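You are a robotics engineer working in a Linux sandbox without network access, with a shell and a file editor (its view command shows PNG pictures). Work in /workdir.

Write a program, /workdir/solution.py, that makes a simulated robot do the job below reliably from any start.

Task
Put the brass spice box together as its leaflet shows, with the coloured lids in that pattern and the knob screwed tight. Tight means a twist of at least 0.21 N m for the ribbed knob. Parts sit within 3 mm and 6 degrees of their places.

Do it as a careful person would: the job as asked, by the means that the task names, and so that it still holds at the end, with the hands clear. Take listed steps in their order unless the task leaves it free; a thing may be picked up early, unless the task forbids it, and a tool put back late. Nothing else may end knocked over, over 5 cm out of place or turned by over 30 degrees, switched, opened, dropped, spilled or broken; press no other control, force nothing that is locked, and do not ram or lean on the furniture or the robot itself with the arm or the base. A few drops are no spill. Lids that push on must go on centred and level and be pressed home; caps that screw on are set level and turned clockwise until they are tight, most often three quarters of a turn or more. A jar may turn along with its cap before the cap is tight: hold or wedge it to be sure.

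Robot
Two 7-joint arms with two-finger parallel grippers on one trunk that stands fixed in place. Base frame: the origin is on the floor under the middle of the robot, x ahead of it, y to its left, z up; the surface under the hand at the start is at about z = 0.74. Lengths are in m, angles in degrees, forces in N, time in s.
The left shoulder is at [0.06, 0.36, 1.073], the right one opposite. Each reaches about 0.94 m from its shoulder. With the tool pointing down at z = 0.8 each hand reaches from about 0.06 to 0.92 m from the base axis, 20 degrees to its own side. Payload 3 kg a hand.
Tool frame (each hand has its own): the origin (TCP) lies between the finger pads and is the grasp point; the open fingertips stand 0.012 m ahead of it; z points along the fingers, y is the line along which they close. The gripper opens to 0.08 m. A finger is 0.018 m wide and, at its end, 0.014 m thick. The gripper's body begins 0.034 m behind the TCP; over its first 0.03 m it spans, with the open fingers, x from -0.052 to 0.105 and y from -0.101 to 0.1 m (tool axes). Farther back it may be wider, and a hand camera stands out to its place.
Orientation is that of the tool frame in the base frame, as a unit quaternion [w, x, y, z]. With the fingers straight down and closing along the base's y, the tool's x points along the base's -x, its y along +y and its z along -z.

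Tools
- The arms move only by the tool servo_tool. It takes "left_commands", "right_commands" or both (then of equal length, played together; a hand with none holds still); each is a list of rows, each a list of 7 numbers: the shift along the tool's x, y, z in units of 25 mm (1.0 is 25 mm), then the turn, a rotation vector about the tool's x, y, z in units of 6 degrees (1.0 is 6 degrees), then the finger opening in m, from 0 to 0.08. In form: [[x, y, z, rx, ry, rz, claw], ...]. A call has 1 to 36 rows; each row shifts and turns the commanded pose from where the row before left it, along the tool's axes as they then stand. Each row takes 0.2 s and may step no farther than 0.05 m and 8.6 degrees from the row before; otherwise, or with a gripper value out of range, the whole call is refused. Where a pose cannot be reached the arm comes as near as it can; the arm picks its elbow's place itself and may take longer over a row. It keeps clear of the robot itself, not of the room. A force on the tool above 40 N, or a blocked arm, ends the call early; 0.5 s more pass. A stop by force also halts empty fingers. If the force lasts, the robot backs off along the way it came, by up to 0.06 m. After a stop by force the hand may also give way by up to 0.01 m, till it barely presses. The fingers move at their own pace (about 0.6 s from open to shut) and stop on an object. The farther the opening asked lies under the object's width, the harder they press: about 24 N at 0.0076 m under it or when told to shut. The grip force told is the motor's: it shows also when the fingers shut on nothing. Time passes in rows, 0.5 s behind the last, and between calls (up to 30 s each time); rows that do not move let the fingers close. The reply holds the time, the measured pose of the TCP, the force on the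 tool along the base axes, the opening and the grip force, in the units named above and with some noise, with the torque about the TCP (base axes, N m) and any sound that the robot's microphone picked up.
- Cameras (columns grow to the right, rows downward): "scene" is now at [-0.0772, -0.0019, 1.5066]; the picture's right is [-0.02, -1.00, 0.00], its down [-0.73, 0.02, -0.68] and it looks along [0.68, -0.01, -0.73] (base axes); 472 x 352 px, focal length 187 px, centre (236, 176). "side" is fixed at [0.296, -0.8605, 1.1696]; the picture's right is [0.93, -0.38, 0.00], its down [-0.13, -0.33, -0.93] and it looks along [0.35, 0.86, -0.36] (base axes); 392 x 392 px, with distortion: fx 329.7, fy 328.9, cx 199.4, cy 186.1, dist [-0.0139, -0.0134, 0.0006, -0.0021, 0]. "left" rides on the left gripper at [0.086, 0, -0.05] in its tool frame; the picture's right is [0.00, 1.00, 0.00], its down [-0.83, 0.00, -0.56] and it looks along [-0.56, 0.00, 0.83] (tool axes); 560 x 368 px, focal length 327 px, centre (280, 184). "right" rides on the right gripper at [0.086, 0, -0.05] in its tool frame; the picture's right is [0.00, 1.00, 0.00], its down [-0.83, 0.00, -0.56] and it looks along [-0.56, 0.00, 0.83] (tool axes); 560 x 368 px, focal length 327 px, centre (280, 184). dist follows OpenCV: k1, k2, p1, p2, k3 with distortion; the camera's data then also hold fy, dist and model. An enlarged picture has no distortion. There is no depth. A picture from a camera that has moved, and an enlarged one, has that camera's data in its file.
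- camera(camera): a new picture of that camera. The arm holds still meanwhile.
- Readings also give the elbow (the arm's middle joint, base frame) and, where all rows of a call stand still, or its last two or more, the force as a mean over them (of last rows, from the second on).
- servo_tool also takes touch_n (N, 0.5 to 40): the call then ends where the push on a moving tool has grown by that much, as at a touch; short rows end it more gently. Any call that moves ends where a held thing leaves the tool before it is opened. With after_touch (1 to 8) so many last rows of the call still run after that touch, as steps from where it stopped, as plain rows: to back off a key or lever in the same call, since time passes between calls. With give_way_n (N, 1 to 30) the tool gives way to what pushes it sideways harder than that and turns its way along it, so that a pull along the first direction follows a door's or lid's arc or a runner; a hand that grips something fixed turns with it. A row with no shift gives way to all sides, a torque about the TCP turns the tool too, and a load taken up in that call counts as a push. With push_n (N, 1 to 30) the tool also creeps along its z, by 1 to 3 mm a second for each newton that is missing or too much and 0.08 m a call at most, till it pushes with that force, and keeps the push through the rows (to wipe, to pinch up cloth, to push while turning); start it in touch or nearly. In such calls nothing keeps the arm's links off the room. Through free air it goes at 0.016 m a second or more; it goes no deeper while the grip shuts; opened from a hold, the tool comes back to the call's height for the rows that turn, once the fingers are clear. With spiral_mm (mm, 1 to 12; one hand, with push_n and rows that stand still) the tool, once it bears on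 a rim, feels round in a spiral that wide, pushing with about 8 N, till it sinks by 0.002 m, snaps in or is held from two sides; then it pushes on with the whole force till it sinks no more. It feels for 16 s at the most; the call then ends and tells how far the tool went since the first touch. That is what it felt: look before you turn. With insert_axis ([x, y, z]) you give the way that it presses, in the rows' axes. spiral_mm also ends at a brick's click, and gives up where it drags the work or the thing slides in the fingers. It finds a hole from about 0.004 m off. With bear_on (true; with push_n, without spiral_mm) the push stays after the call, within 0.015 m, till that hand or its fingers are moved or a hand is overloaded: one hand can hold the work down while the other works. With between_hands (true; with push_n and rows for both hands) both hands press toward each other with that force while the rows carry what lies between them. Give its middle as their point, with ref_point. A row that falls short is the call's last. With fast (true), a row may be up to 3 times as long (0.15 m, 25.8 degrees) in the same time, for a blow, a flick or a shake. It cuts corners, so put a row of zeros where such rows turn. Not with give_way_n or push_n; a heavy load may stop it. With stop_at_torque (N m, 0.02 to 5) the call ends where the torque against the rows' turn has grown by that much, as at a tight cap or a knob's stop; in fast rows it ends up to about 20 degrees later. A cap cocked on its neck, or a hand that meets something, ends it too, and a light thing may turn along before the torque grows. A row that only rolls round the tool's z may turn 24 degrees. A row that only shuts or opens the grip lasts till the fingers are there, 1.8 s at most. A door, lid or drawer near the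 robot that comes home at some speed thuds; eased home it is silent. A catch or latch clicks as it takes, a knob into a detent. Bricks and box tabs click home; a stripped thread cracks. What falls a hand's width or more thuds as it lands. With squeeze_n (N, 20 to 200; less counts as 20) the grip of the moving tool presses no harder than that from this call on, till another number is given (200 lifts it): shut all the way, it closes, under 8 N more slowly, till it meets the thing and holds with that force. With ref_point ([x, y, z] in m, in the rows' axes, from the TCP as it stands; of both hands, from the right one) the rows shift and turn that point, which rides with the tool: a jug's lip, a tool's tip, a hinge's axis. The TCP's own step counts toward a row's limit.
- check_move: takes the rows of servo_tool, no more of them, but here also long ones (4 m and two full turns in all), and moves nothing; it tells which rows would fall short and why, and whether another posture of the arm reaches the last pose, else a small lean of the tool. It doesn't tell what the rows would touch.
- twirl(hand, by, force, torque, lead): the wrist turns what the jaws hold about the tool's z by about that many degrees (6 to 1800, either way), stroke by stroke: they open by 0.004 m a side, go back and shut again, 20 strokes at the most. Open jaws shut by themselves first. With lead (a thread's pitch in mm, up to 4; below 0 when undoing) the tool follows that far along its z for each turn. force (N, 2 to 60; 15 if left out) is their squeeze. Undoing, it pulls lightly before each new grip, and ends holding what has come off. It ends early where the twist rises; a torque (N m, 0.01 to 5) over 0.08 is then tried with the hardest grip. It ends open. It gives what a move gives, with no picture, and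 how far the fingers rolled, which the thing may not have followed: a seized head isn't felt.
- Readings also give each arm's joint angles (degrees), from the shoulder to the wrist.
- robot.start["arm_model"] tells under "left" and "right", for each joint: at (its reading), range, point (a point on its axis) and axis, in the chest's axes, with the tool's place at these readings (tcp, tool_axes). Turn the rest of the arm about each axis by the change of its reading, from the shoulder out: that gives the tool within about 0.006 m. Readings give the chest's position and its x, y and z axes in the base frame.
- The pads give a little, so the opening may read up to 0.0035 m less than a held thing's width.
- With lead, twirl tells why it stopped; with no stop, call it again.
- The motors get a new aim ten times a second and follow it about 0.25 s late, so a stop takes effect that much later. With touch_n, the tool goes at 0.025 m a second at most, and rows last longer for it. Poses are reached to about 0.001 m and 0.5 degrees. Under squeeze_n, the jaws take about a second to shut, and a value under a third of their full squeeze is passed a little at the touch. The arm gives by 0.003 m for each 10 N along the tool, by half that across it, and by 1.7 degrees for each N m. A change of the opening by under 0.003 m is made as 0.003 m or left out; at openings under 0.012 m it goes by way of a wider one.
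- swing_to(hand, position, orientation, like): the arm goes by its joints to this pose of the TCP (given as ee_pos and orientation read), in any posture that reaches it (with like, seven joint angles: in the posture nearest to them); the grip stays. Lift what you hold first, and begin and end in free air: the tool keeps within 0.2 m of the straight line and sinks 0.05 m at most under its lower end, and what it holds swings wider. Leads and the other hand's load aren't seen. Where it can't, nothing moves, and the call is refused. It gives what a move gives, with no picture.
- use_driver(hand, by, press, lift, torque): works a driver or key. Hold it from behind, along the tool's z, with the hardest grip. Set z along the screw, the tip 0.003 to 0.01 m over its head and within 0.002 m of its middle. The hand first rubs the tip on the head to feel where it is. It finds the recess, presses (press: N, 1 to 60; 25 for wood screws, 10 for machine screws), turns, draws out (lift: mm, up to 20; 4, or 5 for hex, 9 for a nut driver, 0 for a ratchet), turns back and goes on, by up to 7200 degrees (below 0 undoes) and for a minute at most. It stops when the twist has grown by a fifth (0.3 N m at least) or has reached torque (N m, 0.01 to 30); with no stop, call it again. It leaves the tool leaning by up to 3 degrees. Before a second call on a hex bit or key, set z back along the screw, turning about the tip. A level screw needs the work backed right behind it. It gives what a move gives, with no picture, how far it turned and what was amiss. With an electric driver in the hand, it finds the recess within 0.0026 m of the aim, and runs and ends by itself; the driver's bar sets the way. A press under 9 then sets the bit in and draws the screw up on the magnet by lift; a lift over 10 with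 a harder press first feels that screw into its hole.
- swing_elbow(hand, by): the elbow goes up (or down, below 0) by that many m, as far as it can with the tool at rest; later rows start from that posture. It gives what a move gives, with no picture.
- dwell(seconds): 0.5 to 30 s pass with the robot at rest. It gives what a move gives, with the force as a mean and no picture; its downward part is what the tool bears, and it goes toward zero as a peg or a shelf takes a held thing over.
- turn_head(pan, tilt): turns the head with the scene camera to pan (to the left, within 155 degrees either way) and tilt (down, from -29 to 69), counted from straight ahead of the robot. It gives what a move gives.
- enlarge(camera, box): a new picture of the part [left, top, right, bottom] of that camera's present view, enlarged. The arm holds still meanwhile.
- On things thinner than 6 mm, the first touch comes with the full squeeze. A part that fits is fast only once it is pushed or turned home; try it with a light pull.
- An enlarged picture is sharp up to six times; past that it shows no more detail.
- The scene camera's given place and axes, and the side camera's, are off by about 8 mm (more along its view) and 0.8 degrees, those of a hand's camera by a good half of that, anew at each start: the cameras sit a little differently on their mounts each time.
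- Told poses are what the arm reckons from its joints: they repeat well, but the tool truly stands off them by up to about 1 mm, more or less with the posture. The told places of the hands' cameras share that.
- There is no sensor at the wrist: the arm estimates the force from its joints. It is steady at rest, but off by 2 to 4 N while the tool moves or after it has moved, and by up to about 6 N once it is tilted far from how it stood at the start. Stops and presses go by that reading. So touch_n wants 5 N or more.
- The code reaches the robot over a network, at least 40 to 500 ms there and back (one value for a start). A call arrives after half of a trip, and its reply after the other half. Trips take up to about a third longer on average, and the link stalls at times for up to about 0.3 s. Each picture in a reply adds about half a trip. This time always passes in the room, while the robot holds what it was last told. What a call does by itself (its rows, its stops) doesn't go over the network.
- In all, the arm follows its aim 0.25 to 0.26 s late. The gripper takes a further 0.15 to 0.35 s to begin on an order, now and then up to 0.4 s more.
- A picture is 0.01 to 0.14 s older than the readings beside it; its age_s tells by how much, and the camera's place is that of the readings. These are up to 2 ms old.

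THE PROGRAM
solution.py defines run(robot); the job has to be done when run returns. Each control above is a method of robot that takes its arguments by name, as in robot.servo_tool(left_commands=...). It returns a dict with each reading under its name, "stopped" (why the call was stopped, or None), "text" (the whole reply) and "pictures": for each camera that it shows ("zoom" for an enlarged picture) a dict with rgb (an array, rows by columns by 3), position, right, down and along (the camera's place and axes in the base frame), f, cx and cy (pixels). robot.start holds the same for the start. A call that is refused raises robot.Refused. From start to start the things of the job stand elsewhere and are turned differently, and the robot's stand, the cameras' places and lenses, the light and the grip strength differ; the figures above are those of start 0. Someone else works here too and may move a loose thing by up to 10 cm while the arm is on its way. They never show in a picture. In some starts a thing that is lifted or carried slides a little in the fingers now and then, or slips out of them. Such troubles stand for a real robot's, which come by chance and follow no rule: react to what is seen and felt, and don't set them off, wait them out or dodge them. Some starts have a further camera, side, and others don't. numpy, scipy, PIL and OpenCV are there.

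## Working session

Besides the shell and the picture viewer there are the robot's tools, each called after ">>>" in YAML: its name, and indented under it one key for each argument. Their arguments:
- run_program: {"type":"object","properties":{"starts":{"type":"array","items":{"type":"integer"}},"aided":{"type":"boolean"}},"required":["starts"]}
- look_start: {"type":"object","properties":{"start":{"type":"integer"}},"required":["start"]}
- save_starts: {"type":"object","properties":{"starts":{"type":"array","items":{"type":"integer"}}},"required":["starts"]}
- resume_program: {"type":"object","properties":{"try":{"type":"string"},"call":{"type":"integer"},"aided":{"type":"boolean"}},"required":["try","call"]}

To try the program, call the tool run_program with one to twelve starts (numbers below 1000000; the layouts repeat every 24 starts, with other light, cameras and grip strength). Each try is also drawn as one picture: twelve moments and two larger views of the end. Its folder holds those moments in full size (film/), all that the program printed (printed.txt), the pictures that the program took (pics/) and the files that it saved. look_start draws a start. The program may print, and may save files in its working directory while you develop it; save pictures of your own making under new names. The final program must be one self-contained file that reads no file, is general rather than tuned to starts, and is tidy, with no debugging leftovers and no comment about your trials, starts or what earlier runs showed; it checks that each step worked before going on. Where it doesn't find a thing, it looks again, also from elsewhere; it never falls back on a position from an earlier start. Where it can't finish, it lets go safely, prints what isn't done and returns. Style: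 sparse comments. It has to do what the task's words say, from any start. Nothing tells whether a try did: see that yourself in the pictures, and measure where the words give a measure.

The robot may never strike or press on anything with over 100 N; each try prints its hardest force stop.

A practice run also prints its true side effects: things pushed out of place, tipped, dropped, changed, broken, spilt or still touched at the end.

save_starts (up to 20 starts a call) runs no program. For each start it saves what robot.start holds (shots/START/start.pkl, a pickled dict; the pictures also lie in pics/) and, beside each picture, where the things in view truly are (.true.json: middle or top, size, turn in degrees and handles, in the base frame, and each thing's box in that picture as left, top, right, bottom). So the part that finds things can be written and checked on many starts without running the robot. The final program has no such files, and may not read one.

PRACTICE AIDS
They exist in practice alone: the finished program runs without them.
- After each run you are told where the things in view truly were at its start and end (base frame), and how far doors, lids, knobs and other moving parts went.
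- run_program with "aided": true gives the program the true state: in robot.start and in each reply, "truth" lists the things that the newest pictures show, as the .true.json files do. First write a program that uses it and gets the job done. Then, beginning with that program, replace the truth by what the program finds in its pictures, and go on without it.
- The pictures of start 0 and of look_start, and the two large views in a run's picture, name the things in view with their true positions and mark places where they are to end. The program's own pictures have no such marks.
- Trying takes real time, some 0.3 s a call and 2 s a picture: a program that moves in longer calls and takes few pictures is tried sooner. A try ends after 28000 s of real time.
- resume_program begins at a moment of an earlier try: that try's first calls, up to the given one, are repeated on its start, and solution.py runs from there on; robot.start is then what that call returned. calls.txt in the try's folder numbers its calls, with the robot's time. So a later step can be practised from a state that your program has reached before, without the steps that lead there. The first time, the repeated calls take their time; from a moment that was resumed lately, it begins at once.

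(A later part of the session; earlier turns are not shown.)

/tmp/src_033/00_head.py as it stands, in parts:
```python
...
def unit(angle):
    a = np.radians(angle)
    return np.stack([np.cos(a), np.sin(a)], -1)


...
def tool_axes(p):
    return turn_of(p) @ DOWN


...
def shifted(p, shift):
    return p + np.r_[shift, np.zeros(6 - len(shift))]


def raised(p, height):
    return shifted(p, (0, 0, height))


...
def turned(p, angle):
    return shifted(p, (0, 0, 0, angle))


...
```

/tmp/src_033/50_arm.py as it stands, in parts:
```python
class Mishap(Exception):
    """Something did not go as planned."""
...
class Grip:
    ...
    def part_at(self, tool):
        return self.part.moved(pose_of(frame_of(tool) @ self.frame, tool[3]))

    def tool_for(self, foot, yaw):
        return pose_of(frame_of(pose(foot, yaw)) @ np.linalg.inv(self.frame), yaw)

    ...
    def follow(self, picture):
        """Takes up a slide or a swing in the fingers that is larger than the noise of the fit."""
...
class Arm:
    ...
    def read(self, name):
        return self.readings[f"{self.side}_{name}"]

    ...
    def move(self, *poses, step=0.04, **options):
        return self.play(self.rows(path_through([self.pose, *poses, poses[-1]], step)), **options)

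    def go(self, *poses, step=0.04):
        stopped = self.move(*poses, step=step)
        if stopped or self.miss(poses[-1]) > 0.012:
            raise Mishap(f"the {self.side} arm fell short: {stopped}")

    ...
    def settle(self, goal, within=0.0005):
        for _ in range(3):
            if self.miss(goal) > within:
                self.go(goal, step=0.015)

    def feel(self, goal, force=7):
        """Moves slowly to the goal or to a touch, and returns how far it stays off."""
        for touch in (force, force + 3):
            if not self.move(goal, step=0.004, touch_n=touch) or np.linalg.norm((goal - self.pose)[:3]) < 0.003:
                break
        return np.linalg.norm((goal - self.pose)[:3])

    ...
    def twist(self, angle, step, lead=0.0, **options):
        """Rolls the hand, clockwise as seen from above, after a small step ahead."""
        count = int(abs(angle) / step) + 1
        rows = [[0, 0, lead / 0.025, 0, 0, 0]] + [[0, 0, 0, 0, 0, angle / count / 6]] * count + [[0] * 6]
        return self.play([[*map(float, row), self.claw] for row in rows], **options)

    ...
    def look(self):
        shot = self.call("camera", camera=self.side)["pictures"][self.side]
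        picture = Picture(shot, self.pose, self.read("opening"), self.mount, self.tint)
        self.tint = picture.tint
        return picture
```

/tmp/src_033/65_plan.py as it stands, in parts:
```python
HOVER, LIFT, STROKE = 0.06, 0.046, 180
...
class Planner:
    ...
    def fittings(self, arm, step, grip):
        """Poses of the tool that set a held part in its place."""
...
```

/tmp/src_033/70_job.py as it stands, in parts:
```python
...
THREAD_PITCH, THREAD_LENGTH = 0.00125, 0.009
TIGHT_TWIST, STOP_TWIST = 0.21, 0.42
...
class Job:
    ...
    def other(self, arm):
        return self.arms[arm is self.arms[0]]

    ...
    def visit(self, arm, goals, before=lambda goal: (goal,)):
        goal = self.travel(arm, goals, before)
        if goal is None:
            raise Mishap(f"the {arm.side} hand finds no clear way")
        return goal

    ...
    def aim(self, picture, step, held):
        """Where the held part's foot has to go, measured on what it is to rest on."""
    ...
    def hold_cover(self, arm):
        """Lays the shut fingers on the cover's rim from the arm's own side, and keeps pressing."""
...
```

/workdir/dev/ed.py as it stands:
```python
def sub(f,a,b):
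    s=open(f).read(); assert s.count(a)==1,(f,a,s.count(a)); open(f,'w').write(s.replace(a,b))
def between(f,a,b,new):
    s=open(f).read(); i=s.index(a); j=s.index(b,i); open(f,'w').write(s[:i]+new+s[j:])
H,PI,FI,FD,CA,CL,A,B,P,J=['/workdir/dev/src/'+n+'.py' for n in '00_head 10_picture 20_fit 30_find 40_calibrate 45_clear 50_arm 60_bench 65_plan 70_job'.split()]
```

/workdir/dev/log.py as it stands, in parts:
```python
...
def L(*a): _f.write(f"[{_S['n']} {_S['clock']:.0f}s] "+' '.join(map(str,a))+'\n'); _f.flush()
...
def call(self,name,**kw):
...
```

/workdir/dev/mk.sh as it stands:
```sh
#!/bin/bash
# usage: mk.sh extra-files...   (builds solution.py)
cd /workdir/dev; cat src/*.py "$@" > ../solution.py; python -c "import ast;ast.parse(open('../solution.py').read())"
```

```bash
cd /workdir; cp /tmp/sol_033.py solution.py; for s in 123 125 134; do echo == $s; grep -h "TEST\|TEXT" runs/035_start$s/log.txt | sed 's/round spi/tin/; s/glazed co/cov/' | cut -c1-330 | awk '{sub(/^\[[0-9]* [0-9]*s\] /,""); print}' | cut -c1-${W:-260} | head -$([ $s = 123 ] && echo 30 || echo 0); grep -h "TEST" runs/035_start$s/log.txt | sed 's/|.*//; s/^\[[0-9]* [0-9]*s\] //' | head -$([ $s = 123 ] && echo 0 || echo 30); done; echo == 122; awk '/PICK.*knob/{f=1} f' runs/035_start122/log.txt | grep -v "locate\|held" | cut -c1-330 | head -50
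```

```text
== 123
TEST r0 a0 touch [-0.7 -0.5 -0.3] F[-1.7, -0.3, 2.4] after [ 0.3  1.  -0.3] F[0.7, -1.9, 2.9] 5.3s | tin [569.  53. 755.] 0 cov [569.  53. 795.] 0
TEXT stopped in row 3 (left hand): it sank and bears again, or is held from two sides; the commanded pose is now the measured one || the left tool went since the first touch: [0.0008, 0.0015, -0.0001] / stopped in row 3 (left hand): it sank and bears again, or
TEST r1 a0 touch [ 0.5 -0.2 -0.5] F[-1.7, 1.0, 2.9] after [ 1.2  1.4 -0.4] F[-3.2, -1.2, 4.6] 5.1s | tin [569.  53. 755.] 0 cov [569.  53. 795.] 0
TEXT stopped in row 3 (left hand): it sank and bears again, or is held from two sides; the commanded pose is now the measured one || the left tool went since the first touch: [0.0006, 0.0017, -0.0001] / stopped in row 3 (left hand): it sank and bears again, or
TEST r1.5 a90 touch [ 0.9  0.9 -0.6] F[-2.2, 0.2, 2.3] after [ 1.7 -0.7 -0.9] F[-2.2, 1.1, 2.4] 5.4s | tin [569.  53. 755.] 0 cov [569.  54. 795.] 0
TEXT stopped in row 3 (left hand): it sank and bears again, or is held from two sides; the commanded pose is now the measured one || the left tool went since the first touch: [0.001, -0.0015, -0.0002] / stopped in row 3 (left hand): it sank and bears again, or
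TEST r2 a180 touch [-2.3 -0.2  0.8] F[-3.3, 0.1, 10.9] after [-2.2  0.5 -0.5] F[0.0, -1.2, 3.6] 8.8s | tin [569.  53. 755.] 0 cov [570.  53. 795.] 0
TEXT stopped in row 3 (left hand): it sank and bears again, or is held from two sides; the commanded pose is now the measured one || the left tool went since the first touch: [0.0001, 0.0006, -0.0014] / stopped in row 3 (left hand): it sank and bears again, or
TEST r0 a0 touch [-0.1  0.8 -0.1] F[1.4, 0.2, 1.6] after [ 2.2  1.3 -0.4] F[-1.7, -1.5, 4.2] 4.6s | tin [568.  53. 755.] 0 cov [568.  53. 795.] 0
TEXT stopped in row 3 (left hand): it sank and bears again, or is held from two sides; the commanded pose is now the measured one || the left tool went since the first touch: [0.0022, 0.0008, -0.0002] / stopped in row 3 (left hand): it sank and bears again, or
TEST r2 a270 touch [ 0.5 -2.1  0.4] F[0.0, -1.3, 9.3] after [-1.2 -1.6 -1. ] F[-0.9, 0.8, 3.9] 6.6s | tin [568.  53. 755.] 0 cov [569.  54. 795.] 0
TEXT stopped in row 3 (left hand): it sank and bears again, or is held from two sides; the commanded pose is now the measured one || the left tool went since the first touch: [-0.0018, 0.0005, -0.0014] / stopped in row 3 (left hand): it sank and bears again, o
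TEST r2.5 a45 touch [ 2.   1.8 -0.7] F[-0.4, -1.0, 4.5] after [ 0.5  3.4 -1.7] F[-3.6, -3.2, 6.9] 17.1s | tin [568.  53. 755.] 0 cov [567.  52. 795.] 0
TEXT None || the left tool went since the first touch: [-0.0016, 0.0018, -0.001]
TEST r2 a0 touch [ 2.2 -0.1 -2. ] F[-0.3, -0.4, 1.8] after [ 0.6 -1.5 -1.9] F[1.5, 1.1, 2.5] 6.0s | tin [566.  53. 755.] 0 cov [567.  54. 795.] 0
TEXT stopped in row 3 (left hand): it sank and bears again, or is held from two sides; the commanded pose is now the measured one || the left tool went since the first touch: [-0.0015, -0.0014, -0.0001] / stopped in row 3 (left hand): it sank and bears again, 
TEST r3 a135 touch [-1.7  1.7 -0.4] F[-0.7, 0.4, 2.3] after [ 1.   2.8 -1.7] F[-0.9, -2.8, 4.8] 9.0s | tin [566.  53. 755.] 0 cov [566.  53. 795.] 0
TEXT stopped in row 3 (left hand): it sank and bears again, or is held from two sides; the commanded pose is now the measured one || the left tool went since the first touch: [0.0027, 0.0011, -0.0007] / stopped in row 3 (left hand): it sank and bears again, or
TEST r1.5 a200 touch [-1.1 -1.   0.4] F[-3.3, 0.0, 10.3] after [-1.2  2.5 -1.1] F[1.9, 0.3, 2.2] 16.2s | tin [565.  53. 755.] 0 cov [565.  55. 795.] 0
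TEXT stopped in row 3 (left hand): it sank and bears again, or is held from two sides; the commanded pose is now the measured one || the left tool went since the first touch: [-0.0002, 0.0036, -0.0014] / stopped in row 3 (left hand): it sank and bears again, o
TEST r0 a0 touch [0.8 1.4 0.5] F[0.2, 3.5, 5.2] after [ 2.   4.3 -1.7] F[-1.9, -0.6, -1.3] 7.1s | tin [563.  55. 755.] 0 cov [563.  55. 843.] 0
TEXT stopped in row 3 (left hand): it sank and bears again, or is held from two sides; the commanded pose is now the measured one || the left tool went since the first touch: [0.0012, 0.0029, -0.0021] / stopped in row 3 (left hand): it sank and bears again, or
TEST r2.5 a300 touch [ 1.8 -2.7  0.4] F[-2.4, -0.8, 8.2] after [ 0.5 -1.6 -1.1] F[-1.8, -1.7, 3.2] 8.9s | tin [563.  55. 755.] 0 cov [564.  55. 795.] 0
TEXT stopped in row 3 (left hand): it sank and bears again, or is held from two sides; the commanded pose is now the measured one || the left tool went since the first touch: [-0.0012, 0.0009, -0.0013] / stopped in row 3 (left hand): it sank and bears again, o
TEST r2 a90 touch [ 0.5  1.4 -0.1] F[-0.4, -0.7, 3.0] after [ 3.   1.8 -0.1] F[-0.6, -1.1, 2.5] 4.9s | tin [563.  54. 755.] 0 cov [563.  54. 795.] 0
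TEXT stopped in row 3 (left hand): it sank and bears again, or is held from two sides; the commanded pose is now the measured one || the left tool went since the first touch: [0.0023, 0.0004, 0.0] / stopped in row 3 (left hand): it sank and bears again, or is 
TEST r1 a180 touch [-0.6 -0.4  1.5] F[-3.5, 1.0, 10.2] after [2.  1.3 0.4] F[1.3, -1.7, 2.5] 7.6s | tin [563.  55. 755.] 0 cov [563.  55. 795.] 0
TEXT stopped in row 3 (left hand): it sank and bears again, or is held from two sides; the commanded pose is now the measured one || the left tool went since the first touch: [0.0025, 0.0017, -0.0013] / stopped in row 3 (left hand): it sank and bears again, or
== 125
TEST r0 a0 touch [-0.1  0.5 -1.4] F[-0.7, 1.9, 2.2] after [ 0.8  1.6 -1.4] F[-1.2, 0.3, 0.4] 5.0s 
TEST r1 a0 touch [ 0.9  0.1 -3.2] F[-0.5, 0.2, -3.8] after [-0.3 -2.  -3.3] F[-1.7, 0.6, -0.5] 9.0s 
TEST r1.5 a90 touch [-0.1  1.  -2.8] F[0.7, 1.2, -1.0] after [ 1.5  0.9 -3.1] F[-0.2, 0.8, -0.5] 5.0s 
TEST r2 a180 touch [-2.6 -0.3 -1. ] F[-1.4, 0.8, 3.0] after [ 1.   0.2 -2.2] F[-0.9, 0.6, 0.6] 6.5s 
TEST r0 a0 touch [-0.6  0.2 -1.7] F[-1.0, 2.1, 1.8] after [ 0.5 -0.3 -1.9] F[-1.2, 0.8, 1.1] 5.2s 
TEST r2 a270 touch [-0.5 -2.8 -1.2] F[0.6, 1.3, -0.5] after [ 0.2 -1.8 -2.4] F[-0.3, 1.2, 1.0] 9.1s 
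TEST r2.5 a45 touch [ 1.6  1.8 -2. ] F[-0.5, 0.9, 2.8] after [ 2.8  1.1 -2. ] F[0.2, 1.4, 1.3] 5.4s 
TEST r2 a0 touch [ 1.9 -0.1 -2.2] F[0.3, 0.0, -3.1] after [-0.5  1.7 -2.2] F[-0.1, -0.4, 0.2] 13.2s 
TEST r3 a135 touch [-1.2  1.9 -0.5] F[-0.3, 1.7, 4.4] after [-0.9  2.9 -0.9] F[0.3, 0.1, 0.6] 5.4s 
TEST r1.5 a200 touch [-0.9 -0.8 -0.1] F[0.4, 0.4, -0.2] after [ 1.2 -1.7 -1.1] F[-0.3, 0.5, -1.5] 6.3s 
TEST r0 a0 touch [ 0.4 -0.2 -1.1] F[0.6, 0.6, -0.2] after [-1.3 -0.6 -1.5] F[-0.7, 0.4, 1.2] 6.7s 
TEST r2.5 a300 touch [ 1.7 -2.2  0.8] F[1.7, 0.7, 5.2] after [ 0.2 -1.8 -0.4] F[-1.6, 1.8, 0.9] 9.1s 
TEST r2 a90 touch [0.5 2.3 0.9] F[0.0, 2.8, 8.0] after [-1.  -0.4 -0.6] F[-0.6, 1.6, 0.9] 8.6s 
TEST r1 a180 touch [ 0.1  0.5 -0.6] F[0.6, 0.8, 3.5] after [ 2.6  2.2 -0.8] F[-0.1, 0.0, 0.4] 5.2s 
== 134
TEST r0 a0 touch [ 0.1 -1.  -1.3] F[-1.0, -0.5, 5.1] after [ 1.   0.2 -1.5] F[-1.2, -1.2, 1.7] 4.9s 
TEST r1 a0 touch [ 1.  -0.1 -3.6] F[-0.2, 0.2, 0.4] after [ 2.   0.4 -3.5] F[-0.6, -0.5, 1.2] 5.4s 
TEST r1.5 a90 touch [ 0.   0.9 -3.4] F[0.4, -0.5, -1.2] after [ 1.6  0.1 -3.5] F[0.3, -1.0, -0.3] 5.5s 
TEST r2 a180 touch [-1.5 -0.2 -1.9] F[1.1, -1.3, 2.4] after [ 1.2  1.4 -3. ] F[-0.6, -1.2, 2.0] 7.0s 
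TEST r0 a0 touch [ 0.5 -0.2 -3.4] F[0.2, -0.3, -0.6] after [-1.  -2.3 -3.5] F[0.1, -0.1, 1.3] 6.5s 
TEST r2 a270 touch [ 0.  -0.5 -3.2] F[0.7, 1.1, -0.5] after [-0.7 -0.3 -3.2] F[1.1, -1.4, 1.0] 8.0s 
TEST r2.5 a45 touch [ 2.2  1.2 -3.1] F[0.4, 0.5, 1.2] after [-0.6  1.3 -3.1] F[0.8, -1.8, 5.4] 17.2s 
TEST r2 a0 touch [ 2.   0.5 -2.9] F[0.3, -1.1, 1.3] after [ 0.6 -2.2 -3.1] F[-0.7, 0.5, 1.5] 5.8s 
TEST r3 a135 touch [-1.9  2.5 -1.3] F[0.5, -0.3, 3.3] after [ 0.4  2.7 -2.1] F[-0.7, -1.3, 2.8] 6.0s 
TEST r1.5 a200 touch [-1.9 -0.7 -0.7] F[-1.4, -0.1, 4.6] after [ 0.7 -1.  -2.3] F[-0.1, -0.6, 1.9] 7.6s 
TEST r0 a0 touch [-0.4  0.  -1.8] F[-0.6, 0.8, 3.5] after [ 0.4  1.1 -2. ] F[-1.3, -1.9, 2.4] 5.2s 
TEST r2.5 a300 touch [ 1.5 -1.1 -1.5] F[-2.1, 1.1, 3.7] after [-1.6  0.5 -1.9] F[0.7, -2.0, 1.1] 8.5s 
TEST r2 a90 touch [-0.1  1.9 -2.7] F[-0.9, -0.5, 0.6] after [-0.5 -0.7 -3.1] F[0.1, -2.7, 2.1] 8.1s 
TEST r1 a180 touch [-1.   0.1 -2.8] F[1.0, 0.4, -0.8] after [ 1.3  2.5 -3.5] F[-1.0, 0.4, 1.5] 5.9s 
== 122
[103 146s] PICK left knob (0.8230 0.3590 0.7400 0.0 0.0 0.0) n39 (0.8230 0.3590 0.7630 -29.1 0.0 0.0) room 30 
[111 156s]     l {'touch_n': 7} (0.8228 0.3601 0.7625 -29.1 0.3 -0.2) F [0.4, -0.3, 2.8] tz 0.04 op 0.0456 | None
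[121 168s]     l {'touch_n': 7} (0.6058 0.0997 0.8505 20.6 0.3 0.2) F [-1.9, -0.6, 3.5] tz 0.16 op 0.029 | stopped in row 8 (left hand): the force on the tool changed by as much as was asked; the c
[122 174s] TEST r0 a0 touch [ 0.7 -0.2 -0.5] F[-1.9, -0.6, 3.5] after [ 1.6  1.2 -0.6] F[-0.3, -1.2, 0.2] 5.4s | round spi [607. 100. 755.] 0 glazed co [607.  99. 795.] 0
[122 174s] FULL clock: 173.9
left_ee_pos: [0.6067, 0.1011, 0.8504]
left_orientation: [0.004, -0.181, 0.983, 0.001]
left_wrist_force: [-0.3, -1.2, 0.2]
left_mean force: [-1.64, 0.03, 7.33]
left_wrist_torque: [0.07, -0.12, 0.09]
left_opening: 0.029
left_gripper_force: 32.6
left_joint angles: [-8.5, 33.4, 34.9, 114.3, -29.4, 40.8, 65.6]
left_elbow: [0.295, 0.3479, 1.299]
right_ee_pos: [0.3986, -0.45, 1.0484]
right_orientation: [0.0, 0.001, 1.0, 0.003]
right_wrist_force: [-1.3, -1.7, -0.2]
right_mean force: [-0.29, -1.18, 0.11]
right_wrist_torque: [0.22, 0.02, 0.02]
right_opening: 0.0
right_gripper_force: 24.6
right_joint angles: [-63.3, -47.5, 44.4, 152.8, 33.8, 69.2, -43.3]
right_elbow: [0.0249, -0.1618, 1.33]
left joints allow a turn about the tool's z of: [290.0, -110.0]
the left tool went since the first touch: [0.001, 0.0014, -0.0001]
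chest position: [0.0003, 0.0001, 1.0729]
chest axes: [[1.0, 0.0, 0.0], [0.0, 1.0, 0.0], [0.0, 0.0, 1.0]]
head pan, tilt: [3.1, 50.8]
[128 181s]     l {'touch_n': 7} (0.6065 0.1004 0.8503 20.4 0.3 0.1) F [-1.2, 1.5, 2.3] tz 0.2 op 0.029 | stopped in row 7 (left hand): the force on the tool changed by as much as was asked; the c
[129 187s] TEST r1 a0 touch [ 1.   0.1 -0.9] F[-1.2, 1.5, 2.3] after [ 1.8  0.5 -1. ] F[-0.8, 0.0, 1.0] 5.4s | round spi [607. 100. 755.] 0 glazed co [607.  99. 795.] 0
[134 193s]     l {'touch_n': 7} (0.6056 0.1019 0.8519 20.9 0.3 0.2) F [-1.5, 0.1, 3.4] tz 0.03 op 0.029 | stopped in row 8 (left hand): the force on the tool changed by as much as was asked; the c
[135 194s]     l {'touch_n': 10} (0.6057 0.1014 0.8510 20.9 0.4 0.4) F [-2.7, 0.9, 7.6] tz 0.04 op 0.029 | None
[136 199s] TEST r1.5 a90 touch [ 0.1  0.9 -0.1] F[-2.7, 0.9, 7.6] after [ 0.9  1.  -0. ] F[-2.6, 0.0, 0.6] 4.9s | round spi [607. 100. 755.] 0 glazed co [607.  99. 795.] 0
[142 207s]     l {'touch_n': 7} (0.6035 0.1010 0.8527 20.4 0.2 0.2) F [-1.2, 0.1, 2.8] tz 0.22 op 0.0288 | stopped in row 7 (left hand): the force on the tool changed by as much as was asked; the c
[143 208s]     l {'touch_n': 10} (0.6034 0.1009 0.8527 20.4 0.2 0.2) F [-1.2, -0.4, 3.6] tz 0.18 op 0.0288 | stopped in row 3 (left hand): the force on the tool changed by as much as was asked; the c
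[144 215s] TEST r2 a180 touch [-2.  -0.   2.2] F[-1.2, -0.4, 3.6] after [-0.4  0.8  1.2] F[-1.4, 1.1, 0.8] 7.0s | round spi [606. 100. 755.] 0 glazed co [607. 100. 795.] 0
[146 216s] PRINT Looking again, as the cover is not where it was put.
[147 218s] SETDOWN
[149 221s]     l {} (0.6803 0.2096 0.8460 38.9 1.2 -0.6) F [-0.2, 0.1, 1.9] tz 0.15 op 0.0286 | stopped in row 7 (left hand): the force on the tool passed its limit at 40 N (the readings
[149 221s] PRINT Looking again, as the left arm fell short: stopped in row 7 (left hand): the force on the tool passed its limit at 40 N (the readings are from after the stop); the commanded pose is now the measured one.
[150 222s] SETDOWN
[152 224s]     l {} (0.6540 0.2319 0.8368 54.3 2.4 -0.6) F [-1.9, 0.5, 1.1] tz 0.03 op 0.0286 | stopped in row 4 (left hand): the force on the tool passed its limit at 40 N (the readings
[152 224s] PRINT Looking again, as the left arm fell short: stopped in row 4 (left hand): the force on the tool passed its limit at 40 N (the readings are from after the stop); the commanded pose is now the measured one.
[153 226s] SETDOWN
[157 229s]     l {'touch_n': 7} (0.6802 0.2603 0.8083 54.3 0.1 0.6) F [-1.6, -0.7, 2.0] tz 0.13 op 0.0286 | stopped in row 2 (left hand): the force on the tool changed by as much as was asked; the c
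[158 230s]     l {'touch_n': 10} (0.6803 0.2597 0.8082 54.1 0.0 0.4) F [-0.1, -1.3, 2.4] tz 0.16 op 0.0286 | stopped in row 3 (left hand): the force on the tool changed by as much as was asked; the c
[158 230s] PRINT Looking again, as something is in the way of the knob.
[159 232s] SETDOWN
[163 236s]     l {'touch_n': 7} (0.6560 0.2913 0.8041 54.5 -0.4 1.6) F [0.1, -0.2, 2.0] tz 0.08 op 0.0286 | stopped in row 4 (left hand): the force on the tool changed by as much as was asked; the c
[164 237s]     l {'touch_n': 10} (0.6558 0.2906 0.8039 54.2 0.3 2.9) F [-1.1, 2.5, 1.8] tz 0.1 op 0.0286 | stopped in row 3 (left hand): the force on the tool changed by as much as was asked; the c
```

```bash
cd /workdir/dev; cat > kn2.py <<'E'


_survey=Job.survey
def survey(self):
    _survey(self); self.bench.steps=self.bench.steps[-3:]
Job.survey=survey
Job.inspect_lids=lambda self:None
_fit=Job.fit
def fit(self,arm,step):
    if step.kind!='knob': return _fit(self,arm,step)
    try: trial(self,arm,step)
    except Mishap as m: L('PRINT',m)
    raise RuntimeError('done')
def trial(self,arm,step):
    grip=arm.grip
    tool=self.visit(arm,self.planner.fittings(arm,step,grip),lambda p:(raised(p,LIFT),p))
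    def cz():
        return max([t['centre'][2] for t in _S['truth'] if 'cover' in t['name']]+[0])
    for k,(r,a) in enumerate([(0,0),(2,180),(2.5,300),(3,135),(0,0),(2,270),(2.5,45),(3,0),(1.5,200),(1,180),(2,90),(3,225),(0,0),(1,270),(3,90),(2,0)]):
        picture=arm.look()
        if cz()>0.8: raise Mishap('cover came along')
        grip.follow(picture)
        tool=grip.tool_for(self.aim(picture,step,grip.part_at(picture.tool)),tool[3])
        t=shifted(tool,r*0.001*unit(a))
        arm.settle(raised(t,0.021)); arm.feel(raised(t,-0.003)); p0=arm.pose; c0=_S['clock']; f0=arm.read('wrist_force')
        rep=arm.call('servo_tool',**{f'{arm.side}_commands':[[0.0]*6+[0.0]]*3},push_n=6,insert_axis=(-tool_axes(arm.pose)[2]).tolist(),spiral_mm=3)
        p1=arm.pose; c1=_S['clock']
        st=arm.twist(STROKE,23,THREAD_PITCH/2,stop_at_torque=STOP_TWIST); p2=arm.pose; f2=arm.read('wrist_force')
        arm.look()
        arm.move(raised(p2,0.005),step=0.004); arm.look(); z=cz(); f3=arm.read('wrist_force')
        L(f"TEST r{r} a{a} touch {np.round((p0-tool)[:3]*1000,1)} z{p0[2]:.4f} spiral {np.round((p1-p0)[:3]*1000,1)} {c1-c0:.0f}s {str(rep['stopped'])[29:50]} turn {np.round((p2-p1)[:3]*1000,1)} F{f2} {'STOP' if st else ''} -> {'ENGAGED' if z>0.797 else 'LOOSE'} {z} F{f3}")
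        arm.move(p2,step=0.004)
        arm.twist(-STROKE-45,23,-0.001)
        arm.go(raised(arm.pose,0.01),step=0.004); arm.go(raised(turned(tool,-45),LIFT),step=0.02); arm.go(raised(tool,LIFT))
Job.fit=fit
Job.finish=lambda self:None
E
./mk.sh log.py kn2.py
```

```text
(no output)
```

>>> run_program:
  starts: [123,125,134,122]
  aided: true

```text
start 123: the program ran to its end; ended at 193 s after 136 calls; force stops 0; side effects: spice knob is still touched; picture: runs/036_start123/film.png
truly, at the start (base frame, m): round spice tin middle [0.569, 0.053, 0.755], turned -97.0 degrees; spice cup middle [0.402, -0.316, 0.757], turned 99.0 degrees; spice cup middle [0.739, -0.079, 0.757], turned -46.0 degrees; spice cup middle [0.531, -0.213, 0.757], turned -103.0 degrees; spice cup middle [0.439, -0.131, 0.757], turned -123.0 degrees; spice cup middle [0.698, -0.243, 0.757], turned -167.0 degrees; spice cup middle [0.349, -0.214, 0.757], turned -110.0 degrees; spice cup middle [0.849, -0.229, 0.757], turned 49.0 degrees; white cup lid middle [0.684, -0.177, 0.75], turned 7.0 degrees; red cup lid middle [0.612, -0.135, 0.75], turned 115.0 degrees; green cup lid middle [0.75, -0.154, 0.75], turned -170.0 degrees; blue cup lid middle [0.742, 0.013, 0.75], turned -98.0 degrees; red cup lid middle [0.873, -0.319, 0.75], turned -157.0 degrees; green cup lid middle [0.798, -0.307, 0.75], turned -9.0 degrees; blue cup lid middle [0.561, -0.282, 0.75], turned 76.0 degrees; glazed cover middle [0.577, 0.291, 0.773], turned -85.0 degrees
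truly, at the end (base frame, m): round spice tin middle [0.569, 0.053, 0.755], turned -97.0 degrees; spice cup middle [0.402, -0.316, 0.757], turned 99.0 degrees; spice cup middle [0.739, -0.079, 0.757], turned -46.0 degrees; spice cup middle [0.531, -0.213, 0.757], turned -103.0 degrees; spice cup middle [0.439, -0.131, 0.757], turned -123.0 degrees; spice cup middle [0.698, -0.243, 0.757], turned -167.0 degrees; spice cup middle [0.349, -0.214, 0.757], turned -110.0 degrees; spice cup middle [0.849, -0.229, 0.757], turned 49.0 degrees; white cup lid middle [0.684, -0.177, 0.75], turned 7.0 degrees; red cup lid middle [0.612, -0.135, 0.75], turned 115.0 degrees; green cup lid middle [0.75, -0.154, 0.75], turned -170.0 degrees; blue cup lid middle [0.742, 0.013, 0.75], turned -98.0 degrees; red cup lid middle [0.873, -0.319, 0.75], turned -157.0 degrees; green cup lid middle [0.798, -0.307, 0.75], turned -9.0 degrees; blue cup lid middle [0.561, -0.282, 0.75], turned 76.0 degrees; glazed cover middle [0.569, 0.054, 0.842], turned 11.0 degrees

start 125: the program ran to its end; ended at 189 s after 134 calls; force stops 0; side effects: spice knob is still touched; picture: runs/036_start125/film.png
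truly, at the start (base frame, m): round spice tin middle [0.58, 0.008, 0.755], turned -83.0 degrees; spice cup middle [0.417, -0.062, 0.757], turned 146.0 degrees; spice cup middle [0.693, -0.145, 0.757], turned -171.0 degrees; spice cup middle [0.53, -0.265, 0.757], turned -19.0 degrees; spice cup middle [0.741, -0.053, 0.757], turned -73.0 degrees; spice cup middle [0.722, -0.262, 0.757], turned 126.0 degrees; spice cup middle [0.554, -0.351, 0.757], turned 85.0 degrees; spice cup middle [0.645, -0.276, 0.757], turned 102.0 degrees; white cup lid middle [0.909, -0.257, 0.75], turned -85.0 degrees; red cup lid middle [0.375, -0.24, 0.75], turned 159.0 degrees; green cup lid middle [0.552, -0.184, 0.75], turned -15.0 degrees; blue cup lid middle [0.76, 0.069, 0.75], turned 51.0 degrees; red cup lid middle [0.83, -0.277, 0.75], turned 24.0 degrees; green cup lid middle [0.667, -0.349, 0.75], turned -34.0 degrees; blue cup lid middle [0.761, -0.171, 0.75], turned 105.0 degrees; glazed cover middle [0.607, 0.245, 0.773], turned -90.0 degrees
truly, at the end (base frame, m): round spice tin middle [0.579, 0.009, 0.755], turned -83.0 degrees; spice cup middle [0.417, -0.062, 0.757], turned 146.0 degrees; spice cup middle [0.693, -0.145, 0.757], turned -171.0 degrees; spice cup middle [0.53, -0.265, 0.757], turned -19.0 degrees; spice cup middle [0.741, -0.053, 0.757], turned -73.0 degrees; spice cup middle [0.722, -0.262, 0.757], turned 126.0 degrees; spice cup middle [0.554, -0.351, 0.757], turned 85.0 degrees; spice cup middle [0.645, -0.276, 0.757], turned 102.0 degrees; white cup lid middle [0.909, -0.257, 0.75], turned -85.0 degrees; red cup lid middle [0.375, -0.24, 0.75], turned 159.0 degrees; green cup lid middle [0.552, -0.184, 0.75], turned -15.0 degrees; blue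 cup lid middle [0.76, 0.069, 0.75], turned 51.0 degrees; red cup lid middle [0.83, -0.277, 0.75], turned 24.0 degrees; green cup lid middle [0.667, -0.349, 0.75], turned -34.0 degrees; blue cup lid middle [0.761, -0.171, 0.75], turned 105.0 degrees; glazed cover middle [0.578, 0.009, 0.843], turned -32.0 degrees

start 134: the program ran to its end; ended at 174 s after 134 calls; force stops 0; side effects: spice knob is still touched; picture: runs/036_start134/film.png
truly, at the start (base frame, m): round spice tin middle [0.607, 0.021, 0.755], turned -95.0 degrees; spice cup middle [0.591, -0.128, 0.757], turned 74.0 degrees; spice cup middle [0.44, 0.053, 0.757], turned 119.0 degrees; spice cup middle [0.392, -0.183, 0.757], turned 58.0 degrees; spice cup middle [0.528, -0.2, 0.757], turned 163.0 degrees; spice cup middle [0.317, -0.271, 0.757], turned 99.0 degrees; spice cup middle [0.729, -0.36, 0.757], turned 119.0 degrees; spice cup middle [0.639, -0.297, 0.757], turned 33.0 degrees; white cup lid middle [0.764, -0.063, 0.75], turned 92.0 degrees; red cup lid middle [0.726, -0.275, 0.75], turned 80.0 degrees; green cup lid middle [0.868, -0.336, 0.75], turned 109.0 degrees; blue cup lid middle [0.754, 0.077, 0.75], turned -14.0 degrees; red cup lid middle [0.907, -0.234, 0.75], turned 81.0 degrees; green cup lid middle [0.741, -0.203, 0.75], turned -149.0 degrees; blue cup lid middle [0.511, -0.13, 0.75], turned -150.0 degrees; glazed cover middle [0.615, 0.245, 0.773], turned -87.0 degrees
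truly, at the end (base frame, m): round spice tin middle [0.607, 0.021, 0.755], turned -95.0 degrees; spice cup middle [0.591, -0.128, 0.757], turned 74.0 degrees; spice cup middle [0.44, 0.053, 0.757], turned 119.0 degrees; spice cup middle [0.392, -0.183, 0.757], turned 58.0 degrees; spice cup middle [0.528, -0.2, 0.757], turned 163.0 degrees; spice cup middle [0.317, -0.271, 0.757], turned 99.0 degrees; spice cup middle [0.729, -0.36, 0.757], turned 119.0 degrees; spice cup middle [0.639, -0.297, 0.757], turned 33.0 degrees; white cup lid middle [0.764, -0.063, 0.75], turned 92.0 degrees; red cup lid middle [0.726, -0.275, 0.75], turned 80.0 degrees; green cup lid middle [0.868, -0.336, 0.75], turned 109.0 degrees; blue cup lid middle [0.754, 0.077, 0.75], turned -14.0 degrees; red cup lid middle [0.907, -0.234, 0.75], turned 81.0 degrees; green cup lid middle [0.741, -0.203, 0.75], turned -149.0 degrees; blue cup lid middle [0.511, -0.13, 0.75], turned -150.0 degrees; glazed cover middle [0.606, 0.022, 0.843], turned -77.0 degrees

start 122: the program ran to its end; ended at 222 s after 162 calls; force stops 0; side effects: spice knob is still touched; picture: runs/036_start122/film.png
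truly, at the start (base frame, m): round spice tin middle [0.607, 0.1, 0.755], turned -90.0 degrees; spice cup middle [0.465, -0.032, 0.757], turned 80.0 degrees; spice cup middle [0.642, -0.077, 0.757], turned -115.0 degrees; spice cup middle [0.578, -0.23, 0.757], turned 91.0 degrees; spice cup middle [0.67, -0.25, 0.757], turned -140.0 degrees; spice cup middle [0.44, -0.2, 0.757], turned 147.0 degrees; spice cup middle [0.463, -0.277, 0.757], turned 53.0 degrees; spice cup middle [0.335, 0.002, 0.757], turned 99.0 degrees; white cup lid middle [0.751, 0.204, 0.75], turned -22.0 degrees; red cup lid middle [0.638, -0.165, 0.75], turned -117.0 degrees; green cup lid middle [0.772, 0.015, 0.75], turned 8.0 degrees; blue cup lid middle [0.443, 0.063, 0.75], turned 39.0 degrees; red cup lid middle [0.755, -0.122, 0.75], turned -76.0 degrees; green cup lid middle [0.778, -0.224, 0.75], turned -124.0 degrees; blue cup lid middle [0.74, -0.055, 0.75], turned -102.0 degrees; glazed cover middle [0.632, 0.346, 0.773], turned -89.0 degrees
truly, at the end (base frame, m): round spice tin middle [0.606, 0.1, 0.755], turned -90.0 degrees; spice cup middle [0.465, -0.032, 0.757], turned 80.0 degrees; spice cup middle [0.642, -0.077, 0.757], turned -115.0 degrees; spice cup middle [0.578, -0.23, 0.757], turned 91.0 degrees; spice cup middle [0.67, -0.25, 0.757], turned -140.0 degrees; spice cup middle [0.44, -0.2, 0.757], turned 147.0 degrees; spice cup middle [0.463, -0.277, 0.757], turned 53.0 degrees; spice cup middle [0.335, 0.002, 0.757], turned 99.0 degrees; white cup lid middle [0.751, 0.204, 0.75], turned -22.0 degrees; red cup lid middle [0.638, -0.165, 0.75], turned -117.0 degrees; green cup lid middle [0.772, 0.015, 0.75], turned 8.0 degrees; blue cup lid middle [0.443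, 0.063, 0.75], turned 39.0 degrees; red cup lid middle [0.755, -0.122, 0.75], turned -76.0 degrees; green cup lid middle [0.778, -0.224, 0.75], turned -124.0 degrees; blue cup lid middle [0.74, -0.055, 0.75], turned -102.0 degrees; glazed cover middle [0.606, 0.1, 0.843], turned -81.0 degrees
```

```bash
cd /workdir; cp /tmp/sol_033.py solution.py; for s in 123 125 134 122; do echo == $s; grep -h "TEST\|PRINT" runs/036_start$s/log.txt | sed 's/^\[[0-9]* [0-9]*s\] //; s/TEST //' | cut -c1-200; done
```

```text
== 123
r0 a0 touch [-0.2  0.1 -0.1] z0.8501 spiral [ 1.1  0.  -0.1] 5s  it sank and bears ag turn [-0.4 -0.4 -0.7] F[-5.9, -2.6, 2.4]  -> ENGAGED 0.799 F[-2.0, -0.5, -2.7]
PRINT cover came along
== 125
r0 a0 touch [ 0.5 -0.3 -0.8] z0.8491 spiral [ 0.2  0.2 -0.3] 17s  turn [-0.6 -0.3 -0.6] F[-4.1, 1.7, 4.1]  -> LOOSE 0.797 F[-1.3, -0.4, -7.0]
PRINT cover came along
== 134
r0 a0 touch [-0.2  0.4 -1.5] z0.8499 spiral [ 1.7 -0.2  0.1] 5s  it sank and bears ag turn [-0.4 -0.6 -0.6] F[-3.3, -0.3, 1.3]  -> ENGAGED 0.799 F[-0.9, -1.3, -3.9]
PRINT cover came along
== 122
PRINT Looking again, as the orange washer is not where it was seen.
r0 a0 touch [-0.5  0.3 -0.7] z0.8501 spiral [0.5 0.2 0. ] 5s  it sank and bears ag turn [ 0.5  0.2 -0.8] F[-2.7, -2.0, 0.3]  -> ENGAGED 0.799 F[-0.2, -0.2, -3.9]
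PRINT cover came along
```

```bash
cd /workdir/dev; python - <<'E'
from ed import sub
f='kn2.py'
sub(f,"""        arm.twist(-STROKE-45,23,-0.001)
        arm.go(raised(arm.pose,0.01),step=0.004); arm.go(raised(turned(tool,-45),LIFT),step=0.02); arm.go(raised(tool,LIFT))
""","""        arm.settle(p2)
        o=self.other(arm); self.hold_cover(o)
        arm.twist(-STROKE-40,23,-0.0012)
        arm.move(raised(arm.pose,0.01),step=0.004,touch_n=7); arm.go(raised(arm.pose,LIFT-0.01),step=0.02)
        o.move(raised(o.pose,0.02),step=0.02)
        arm.go(raised(tool,LIFT))
""")
sub(f,"[(0,0),(2,180),","[(2,180),")
sub(f,"z>0.797","z>0.7958")
sub(f,"raised(p2,0.005)","raised(p2,0.004)")
E
./mk.sh log.py kn2.py
```

```text
(no output)
```

>>> run_program:
  starts: [123,125,134,122]
  aided: true

```text
start 123: the program ran to its end; ended at 757 s after 474 calls; force stops 0; side effects: spice knob is still touched; picture: runs/037_start123/film.png
truly, at the start (base frame, m): round spice tin middle [0.569, 0.053, 0.755], turned -97.0 degrees; spice cup middle [0.402, -0.316, 0.757], turned 99.0 degrees; spice cup middle [0.739, -0.079, 0.757], turned -46.0 degrees; spice cup middle [0.531, -0.213, 0.757], turned -103.0 degrees; spice cup middle [0.439, -0.131, 0.757], turned -123.0 degrees; spice cup middle [0.698, -0.243, 0.757], turned -167.0 degrees; spice cup middle [0.349, -0.214, 0.757], turned -110.0 degrees; spice cup middle [0.849, -0.229, 0.757], turned 49.0 degrees; white cup lid middle [0.684, -0.177, 0.75], turned 7.0 degrees; red cup lid middle [0.612, -0.135, 0.75], turned 115.0 degrees; green cup lid middle [0.75, -0.154, 0.75], turned -170.0 degrees; blue cup lid middle [0.742, 0.013, 0.75], turned -98.0 degrees; red cup lid middle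 [0.873, -0.319, 0.75], turned -157.0 degrees; green cup lid middle [0.798, -0.307, 0.75], turned -9.0 degrees; blue cup lid middle [0.561, -0.282, 0.75], turned 76.0 degrees; glazed cover middle [0.577, 0.291, 0.773], turned -85.0 degrees
truly, at the end (base frame, m): round spice tin middle [0.56, 0.056, 0.755], turned -97.0 degrees; spice cup middle [0.402, -0.316, 0.757], turned 99.0 degrees; spice cup middle [0.739, -0.079, 0.757], turned -46.0 degrees; spice cup middle [0.531, -0.213, 0.757], turned -103.0 degrees; spice cup middle [0.439, -0.131, 0.757], turned -123.0 degrees; spice cup middle [0.698, -0.243, 0.757], turned -167.0 degrees; spice cup middle [0.349, -0.214, 0.757], turned -110.0 degrees; spice cup middle [0.849, -0.229, 0.757], turned 49.0 degrees; white cup lid middle [0.684, -0.177, 0.75], turned 7.0 degrees; red cup lid middle [0.612, -0.135, 0.75], turned 115.0 degrees; green cup lid middle [0.75, -0.154, 0.75], turned -170.0 degrees; blue cup lid middle [0.742, 0.013, 0.75], turned -98.0 degrees; red cup lid middle [0.873, -0.319, 0.75], turned -157.0 degrees; green cup lid middle [0.798, -0.307, 0.75], turned -9.0 degrees; blue cup lid middle [0.561, -0.282, 0.75], turned 76.0 degrees; glazed cover middle [0.559, 0.057, 0.795], turned -143.0 degrees

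start 125: the program ran to its end; ended at 693 s after 464 calls; force stops 1, the hardest at 40 N; side effects: spice knob is still touched; picture: runs/037_start125/film.png
truly, at the start (base frame, m): round spice tin middle [0.58, 0.008, 0.755], turned -83.0 degrees; spice cup middle [0.417, -0.062, 0.757], turned 146.0 degrees; spice cup middle [0.693, -0.145, 0.757], turned -171.0 degrees; spice cup middle [0.53, -0.265, 0.757], turned -19.0 degrees; spice cup middle [0.741, -0.053, 0.757], turned -73.0 degrees; spice cup middle [0.722, -0.262, 0.757], turned 126.0 degrees; spice cup middle [0.554, -0.351, 0.757], turned 85.0 degrees; spice cup middle [0.645, -0.276, 0.757], turned 102.0 degrees; white cup lid middle [0.909, -0.257, 0.75], turned -85.0 degrees; red cup lid middle [0.375, -0.24, 0.75], turned 159.0 degrees; green cup lid middle [0.552, -0.184, 0.75], turned -15.0 degrees; blue cup lid middle [0.76, 0.069, 0.75], turned 51.0 degrees; red cup lid middle [0.83, -0.277, 0.75], turned 24.0 degrees; green cup lid middle [0.667, -0.349, 0.75], turned -34.0 degrees; blue cup lid middle [0.761, -0.171, 0.75], turned 105.0 degrees; glazed cover middle [0.607, 0.245, 0.773], turned -90.0 degrees
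truly, at the end (base frame, m): round spice tin middle [0.566, 0.01, 0.755], turned -85.0 degrees; spice cup middle [0.417, -0.062, 0.757], turned 146.0 degrees; spice cup middle [0.693, -0.145, 0.757], turned -171.0 degrees; spice cup middle [0.53, -0.265, 0.757], turned -19.0 degrees; spice cup middle [0.741, -0.053, 0.757], turned -73.0 degrees; spice cup middle [0.722, -0.262, 0.757], turned 126.0 degrees; spice cup middle [0.554, -0.351, 0.757], turned 85.0 degrees; spice cup middle [0.645, -0.276, 0.757], turned 102.0 degrees; white cup lid middle [0.909, -0.257, 0.75], turned -85.0 degrees; red cup lid middle [0.375, -0.24, 0.75], turned 159.0 degrees; green cup lid middle [0.552, -0.184, 0.75], turned -15.0 degrees; blue cup lid middle [0.76, 0.069, 0.75], turned 51.0 degrees; red cup lid middle [0.83, -0.277, 0.75], turned 24.0 degrees; green cup lid middle [0.667, -0.349, 0.75], turned -34.0 degrees; blue cup lid middle [0.761, -0.171, 0.75], turned 105.0 degrees; glazed cover middle [0.566, 0.011, 0.795], turned -140.0 degrees

start 134: the program ran to its end; ended at 208 s after 155 calls; force stops 0; side effects: spice knob is still touched; picture: runs/037_start134/film.png
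truly, at the start (base frame, m): round spice tin middle [0.607, 0.021, 0.755], turned -95.0 degrees; spice cup middle [0.591, -0.128, 0.757], turned 74.0 degrees; spice cup middle [0.44, 0.053, 0.757], turned 119.0 degrees; spice cup middle [0.392, -0.183, 0.757], turned 58.0 degrees; spice cup middle [0.528, -0.2, 0.757], turned 163.0 degrees; spice cup middle [0.317, -0.271, 0.757], turned 99.0 degrees; spice cup middle [0.729, -0.36, 0.757], turned 119.0 degrees; spice cup middle [0.639, -0.297, 0.757], turned 33.0 degrees; white cup lid middle [0.764, -0.063, 0.75], turned 92.0 degrees; red cup lid middle [0.726, -0.275, 0.75], turned 80.0 degrees; green cup lid middle [0.868, -0.336, 0.75], turned 109.0 degrees; blue cup lid middle [0.754, 0.077, 0.75], turned -14.0 degrees; red cup lid middle [0.907, -0.234, 0.75], turned 81.0 degrees; green cup lid middle [0.741, -0.203, 0.75], turned -149.0 degrees; blue cup lid middle [0.511, -0.13, 0.75], turned -150.0 degrees; glazed cover middle [0.615, 0.245, 0.773], turned -87.0 degrees
truly, at the end (base frame, m): round spice tin middle [0.607, 0.021, 0.755], turned -95.0 degrees; spice cup middle [0.591, -0.128, 0.757], turned 74.0 degrees; spice cup middle [0.44, 0.053, 0.757], turned 119.0 degrees; spice cup middle [0.392, -0.183, 0.757], turned 58.0 degrees; spice cup middle [0.528, -0.2, 0.757], turned 163.0 degrees; spice cup middle [0.317, -0.271, 0.757], turned 99.0 degrees; spice cup middle [0.729, -0.36, 0.757], turned 119.0 degrees; spice cup middle [0.639, -0.297, 0.757], turned 33.0 degrees; white cup lid middle [0.764, -0.063, 0.75], turned 92.0 degrees; red cup lid middle [0.726, -0.275, 0.75], turned 80.0 degrees; green cup lid middle [0.868, -0.336, 0.75], turned 109.0 degrees; blue cup lid middle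 [0.754, 0.077, 0.75], turned -14.0 degrees; red cup lid middle [0.907, -0.234, 0.75], turned 81.0 degrees; green cup lid middle [0.741, -0.203, 0.75], turned -149.0 degrees; blue cup lid middle [0.511, -0.13, 0.75], turned -150.0 degrees; glazed cover middle [0.607, 0.021, 0.795], turned -121.0 degrees

start 122: the program ran to its end; ended at 755 s after 481 calls; force stops 0; side effects: spice knob is still touched; picture: runs/037_start122/film.png
truly, at the start (base frame, m): round spice tin middle [0.607, 0.1, 0.755], turned -90.0 degrees; spice cup middle [0.465, -0.032, 0.757], turned 80.0 degrees; spice cup middle [0.642, -0.077, 0.757], turned -115.0 degrees; spice cup middle [0.578, -0.23, 0.757], turned 91.0 degrees; spice cup middle [0.67, -0.25, 0.757], turned -140.0 degrees; spice cup middle [0.44, -0.2, 0.757], turned 147.0 degrees; spice cup middle [0.463, -0.277, 0.757], turned 53.0 degrees; spice cup middle [0.335, 0.002, 0.757], turned 99.0 degrees; white cup lid middle [0.751, 0.204, 0.75], turned -22.0 degrees; red cup lid middle [0.638, -0.165, 0.75], turned -117.0 degrees; green cup lid middle [0.772, 0.015, 0.75], turned 8.0 degrees; blue cup lid middle [0.443, 0.063, 0.75], turned 39.0 degrees; red cup lid middle [0.755, -0.122, 0.75], turned -76.0 degrees; green cup lid middle [0.778, -0.224, 0.75], turned -124.0 degrees; blue cup lid middle [0.74, -0.055, 0.75], turned -102.0 degrees; glazed cover middle [0.632, 0.346, 0.773], turned -89.0 degrees
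truly, at the end (base frame, m): round spice tin middle [0.594, 0.096, 0.755], turned -92.0 degrees; spice cup middle [0.465, -0.032, 0.757], turned 80.0 degrees; spice cup middle [0.642, -0.077, 0.757], turned -115.0 degrees; spice cup middle [0.578, -0.23, 0.757], turned 91.0 degrees; spice cup middle [0.67, -0.25, 0.757], turned -140.0 degrees; spice cup middle [0.44, -0.2, 0.757], turned 147.0 degrees; spice cup middle [0.463, -0.277, 0.757], turned 53.0 degrees; spice cup middle [0.335, 0.002, 0.757], turned 99.0 degrees; white cup lid middle [0.751, 0.204, 0.75], turned -22.0 degrees; red cup lid middle [0.638, -0.165, 0.75], turned -117.0 degrees; green cup lid middle [0.772, 0.015, 0.75], turned 8.0 degrees; blue cup lid middle [0.443, 0.063, 0.75], turned 39.0 degrees; red cup lid middle [0.755, -0.122, 0.75], turned -76.0 degrees; green cup lid middle [0.778, -0.224, 0.75], turned -124.0 degrees; blue cup lid middle [0.74, -0.055, 0.75], turned -102.0 degrees; glazed cover middle [0.593, 0.096, 0.795], turned -152.0 degrees
```

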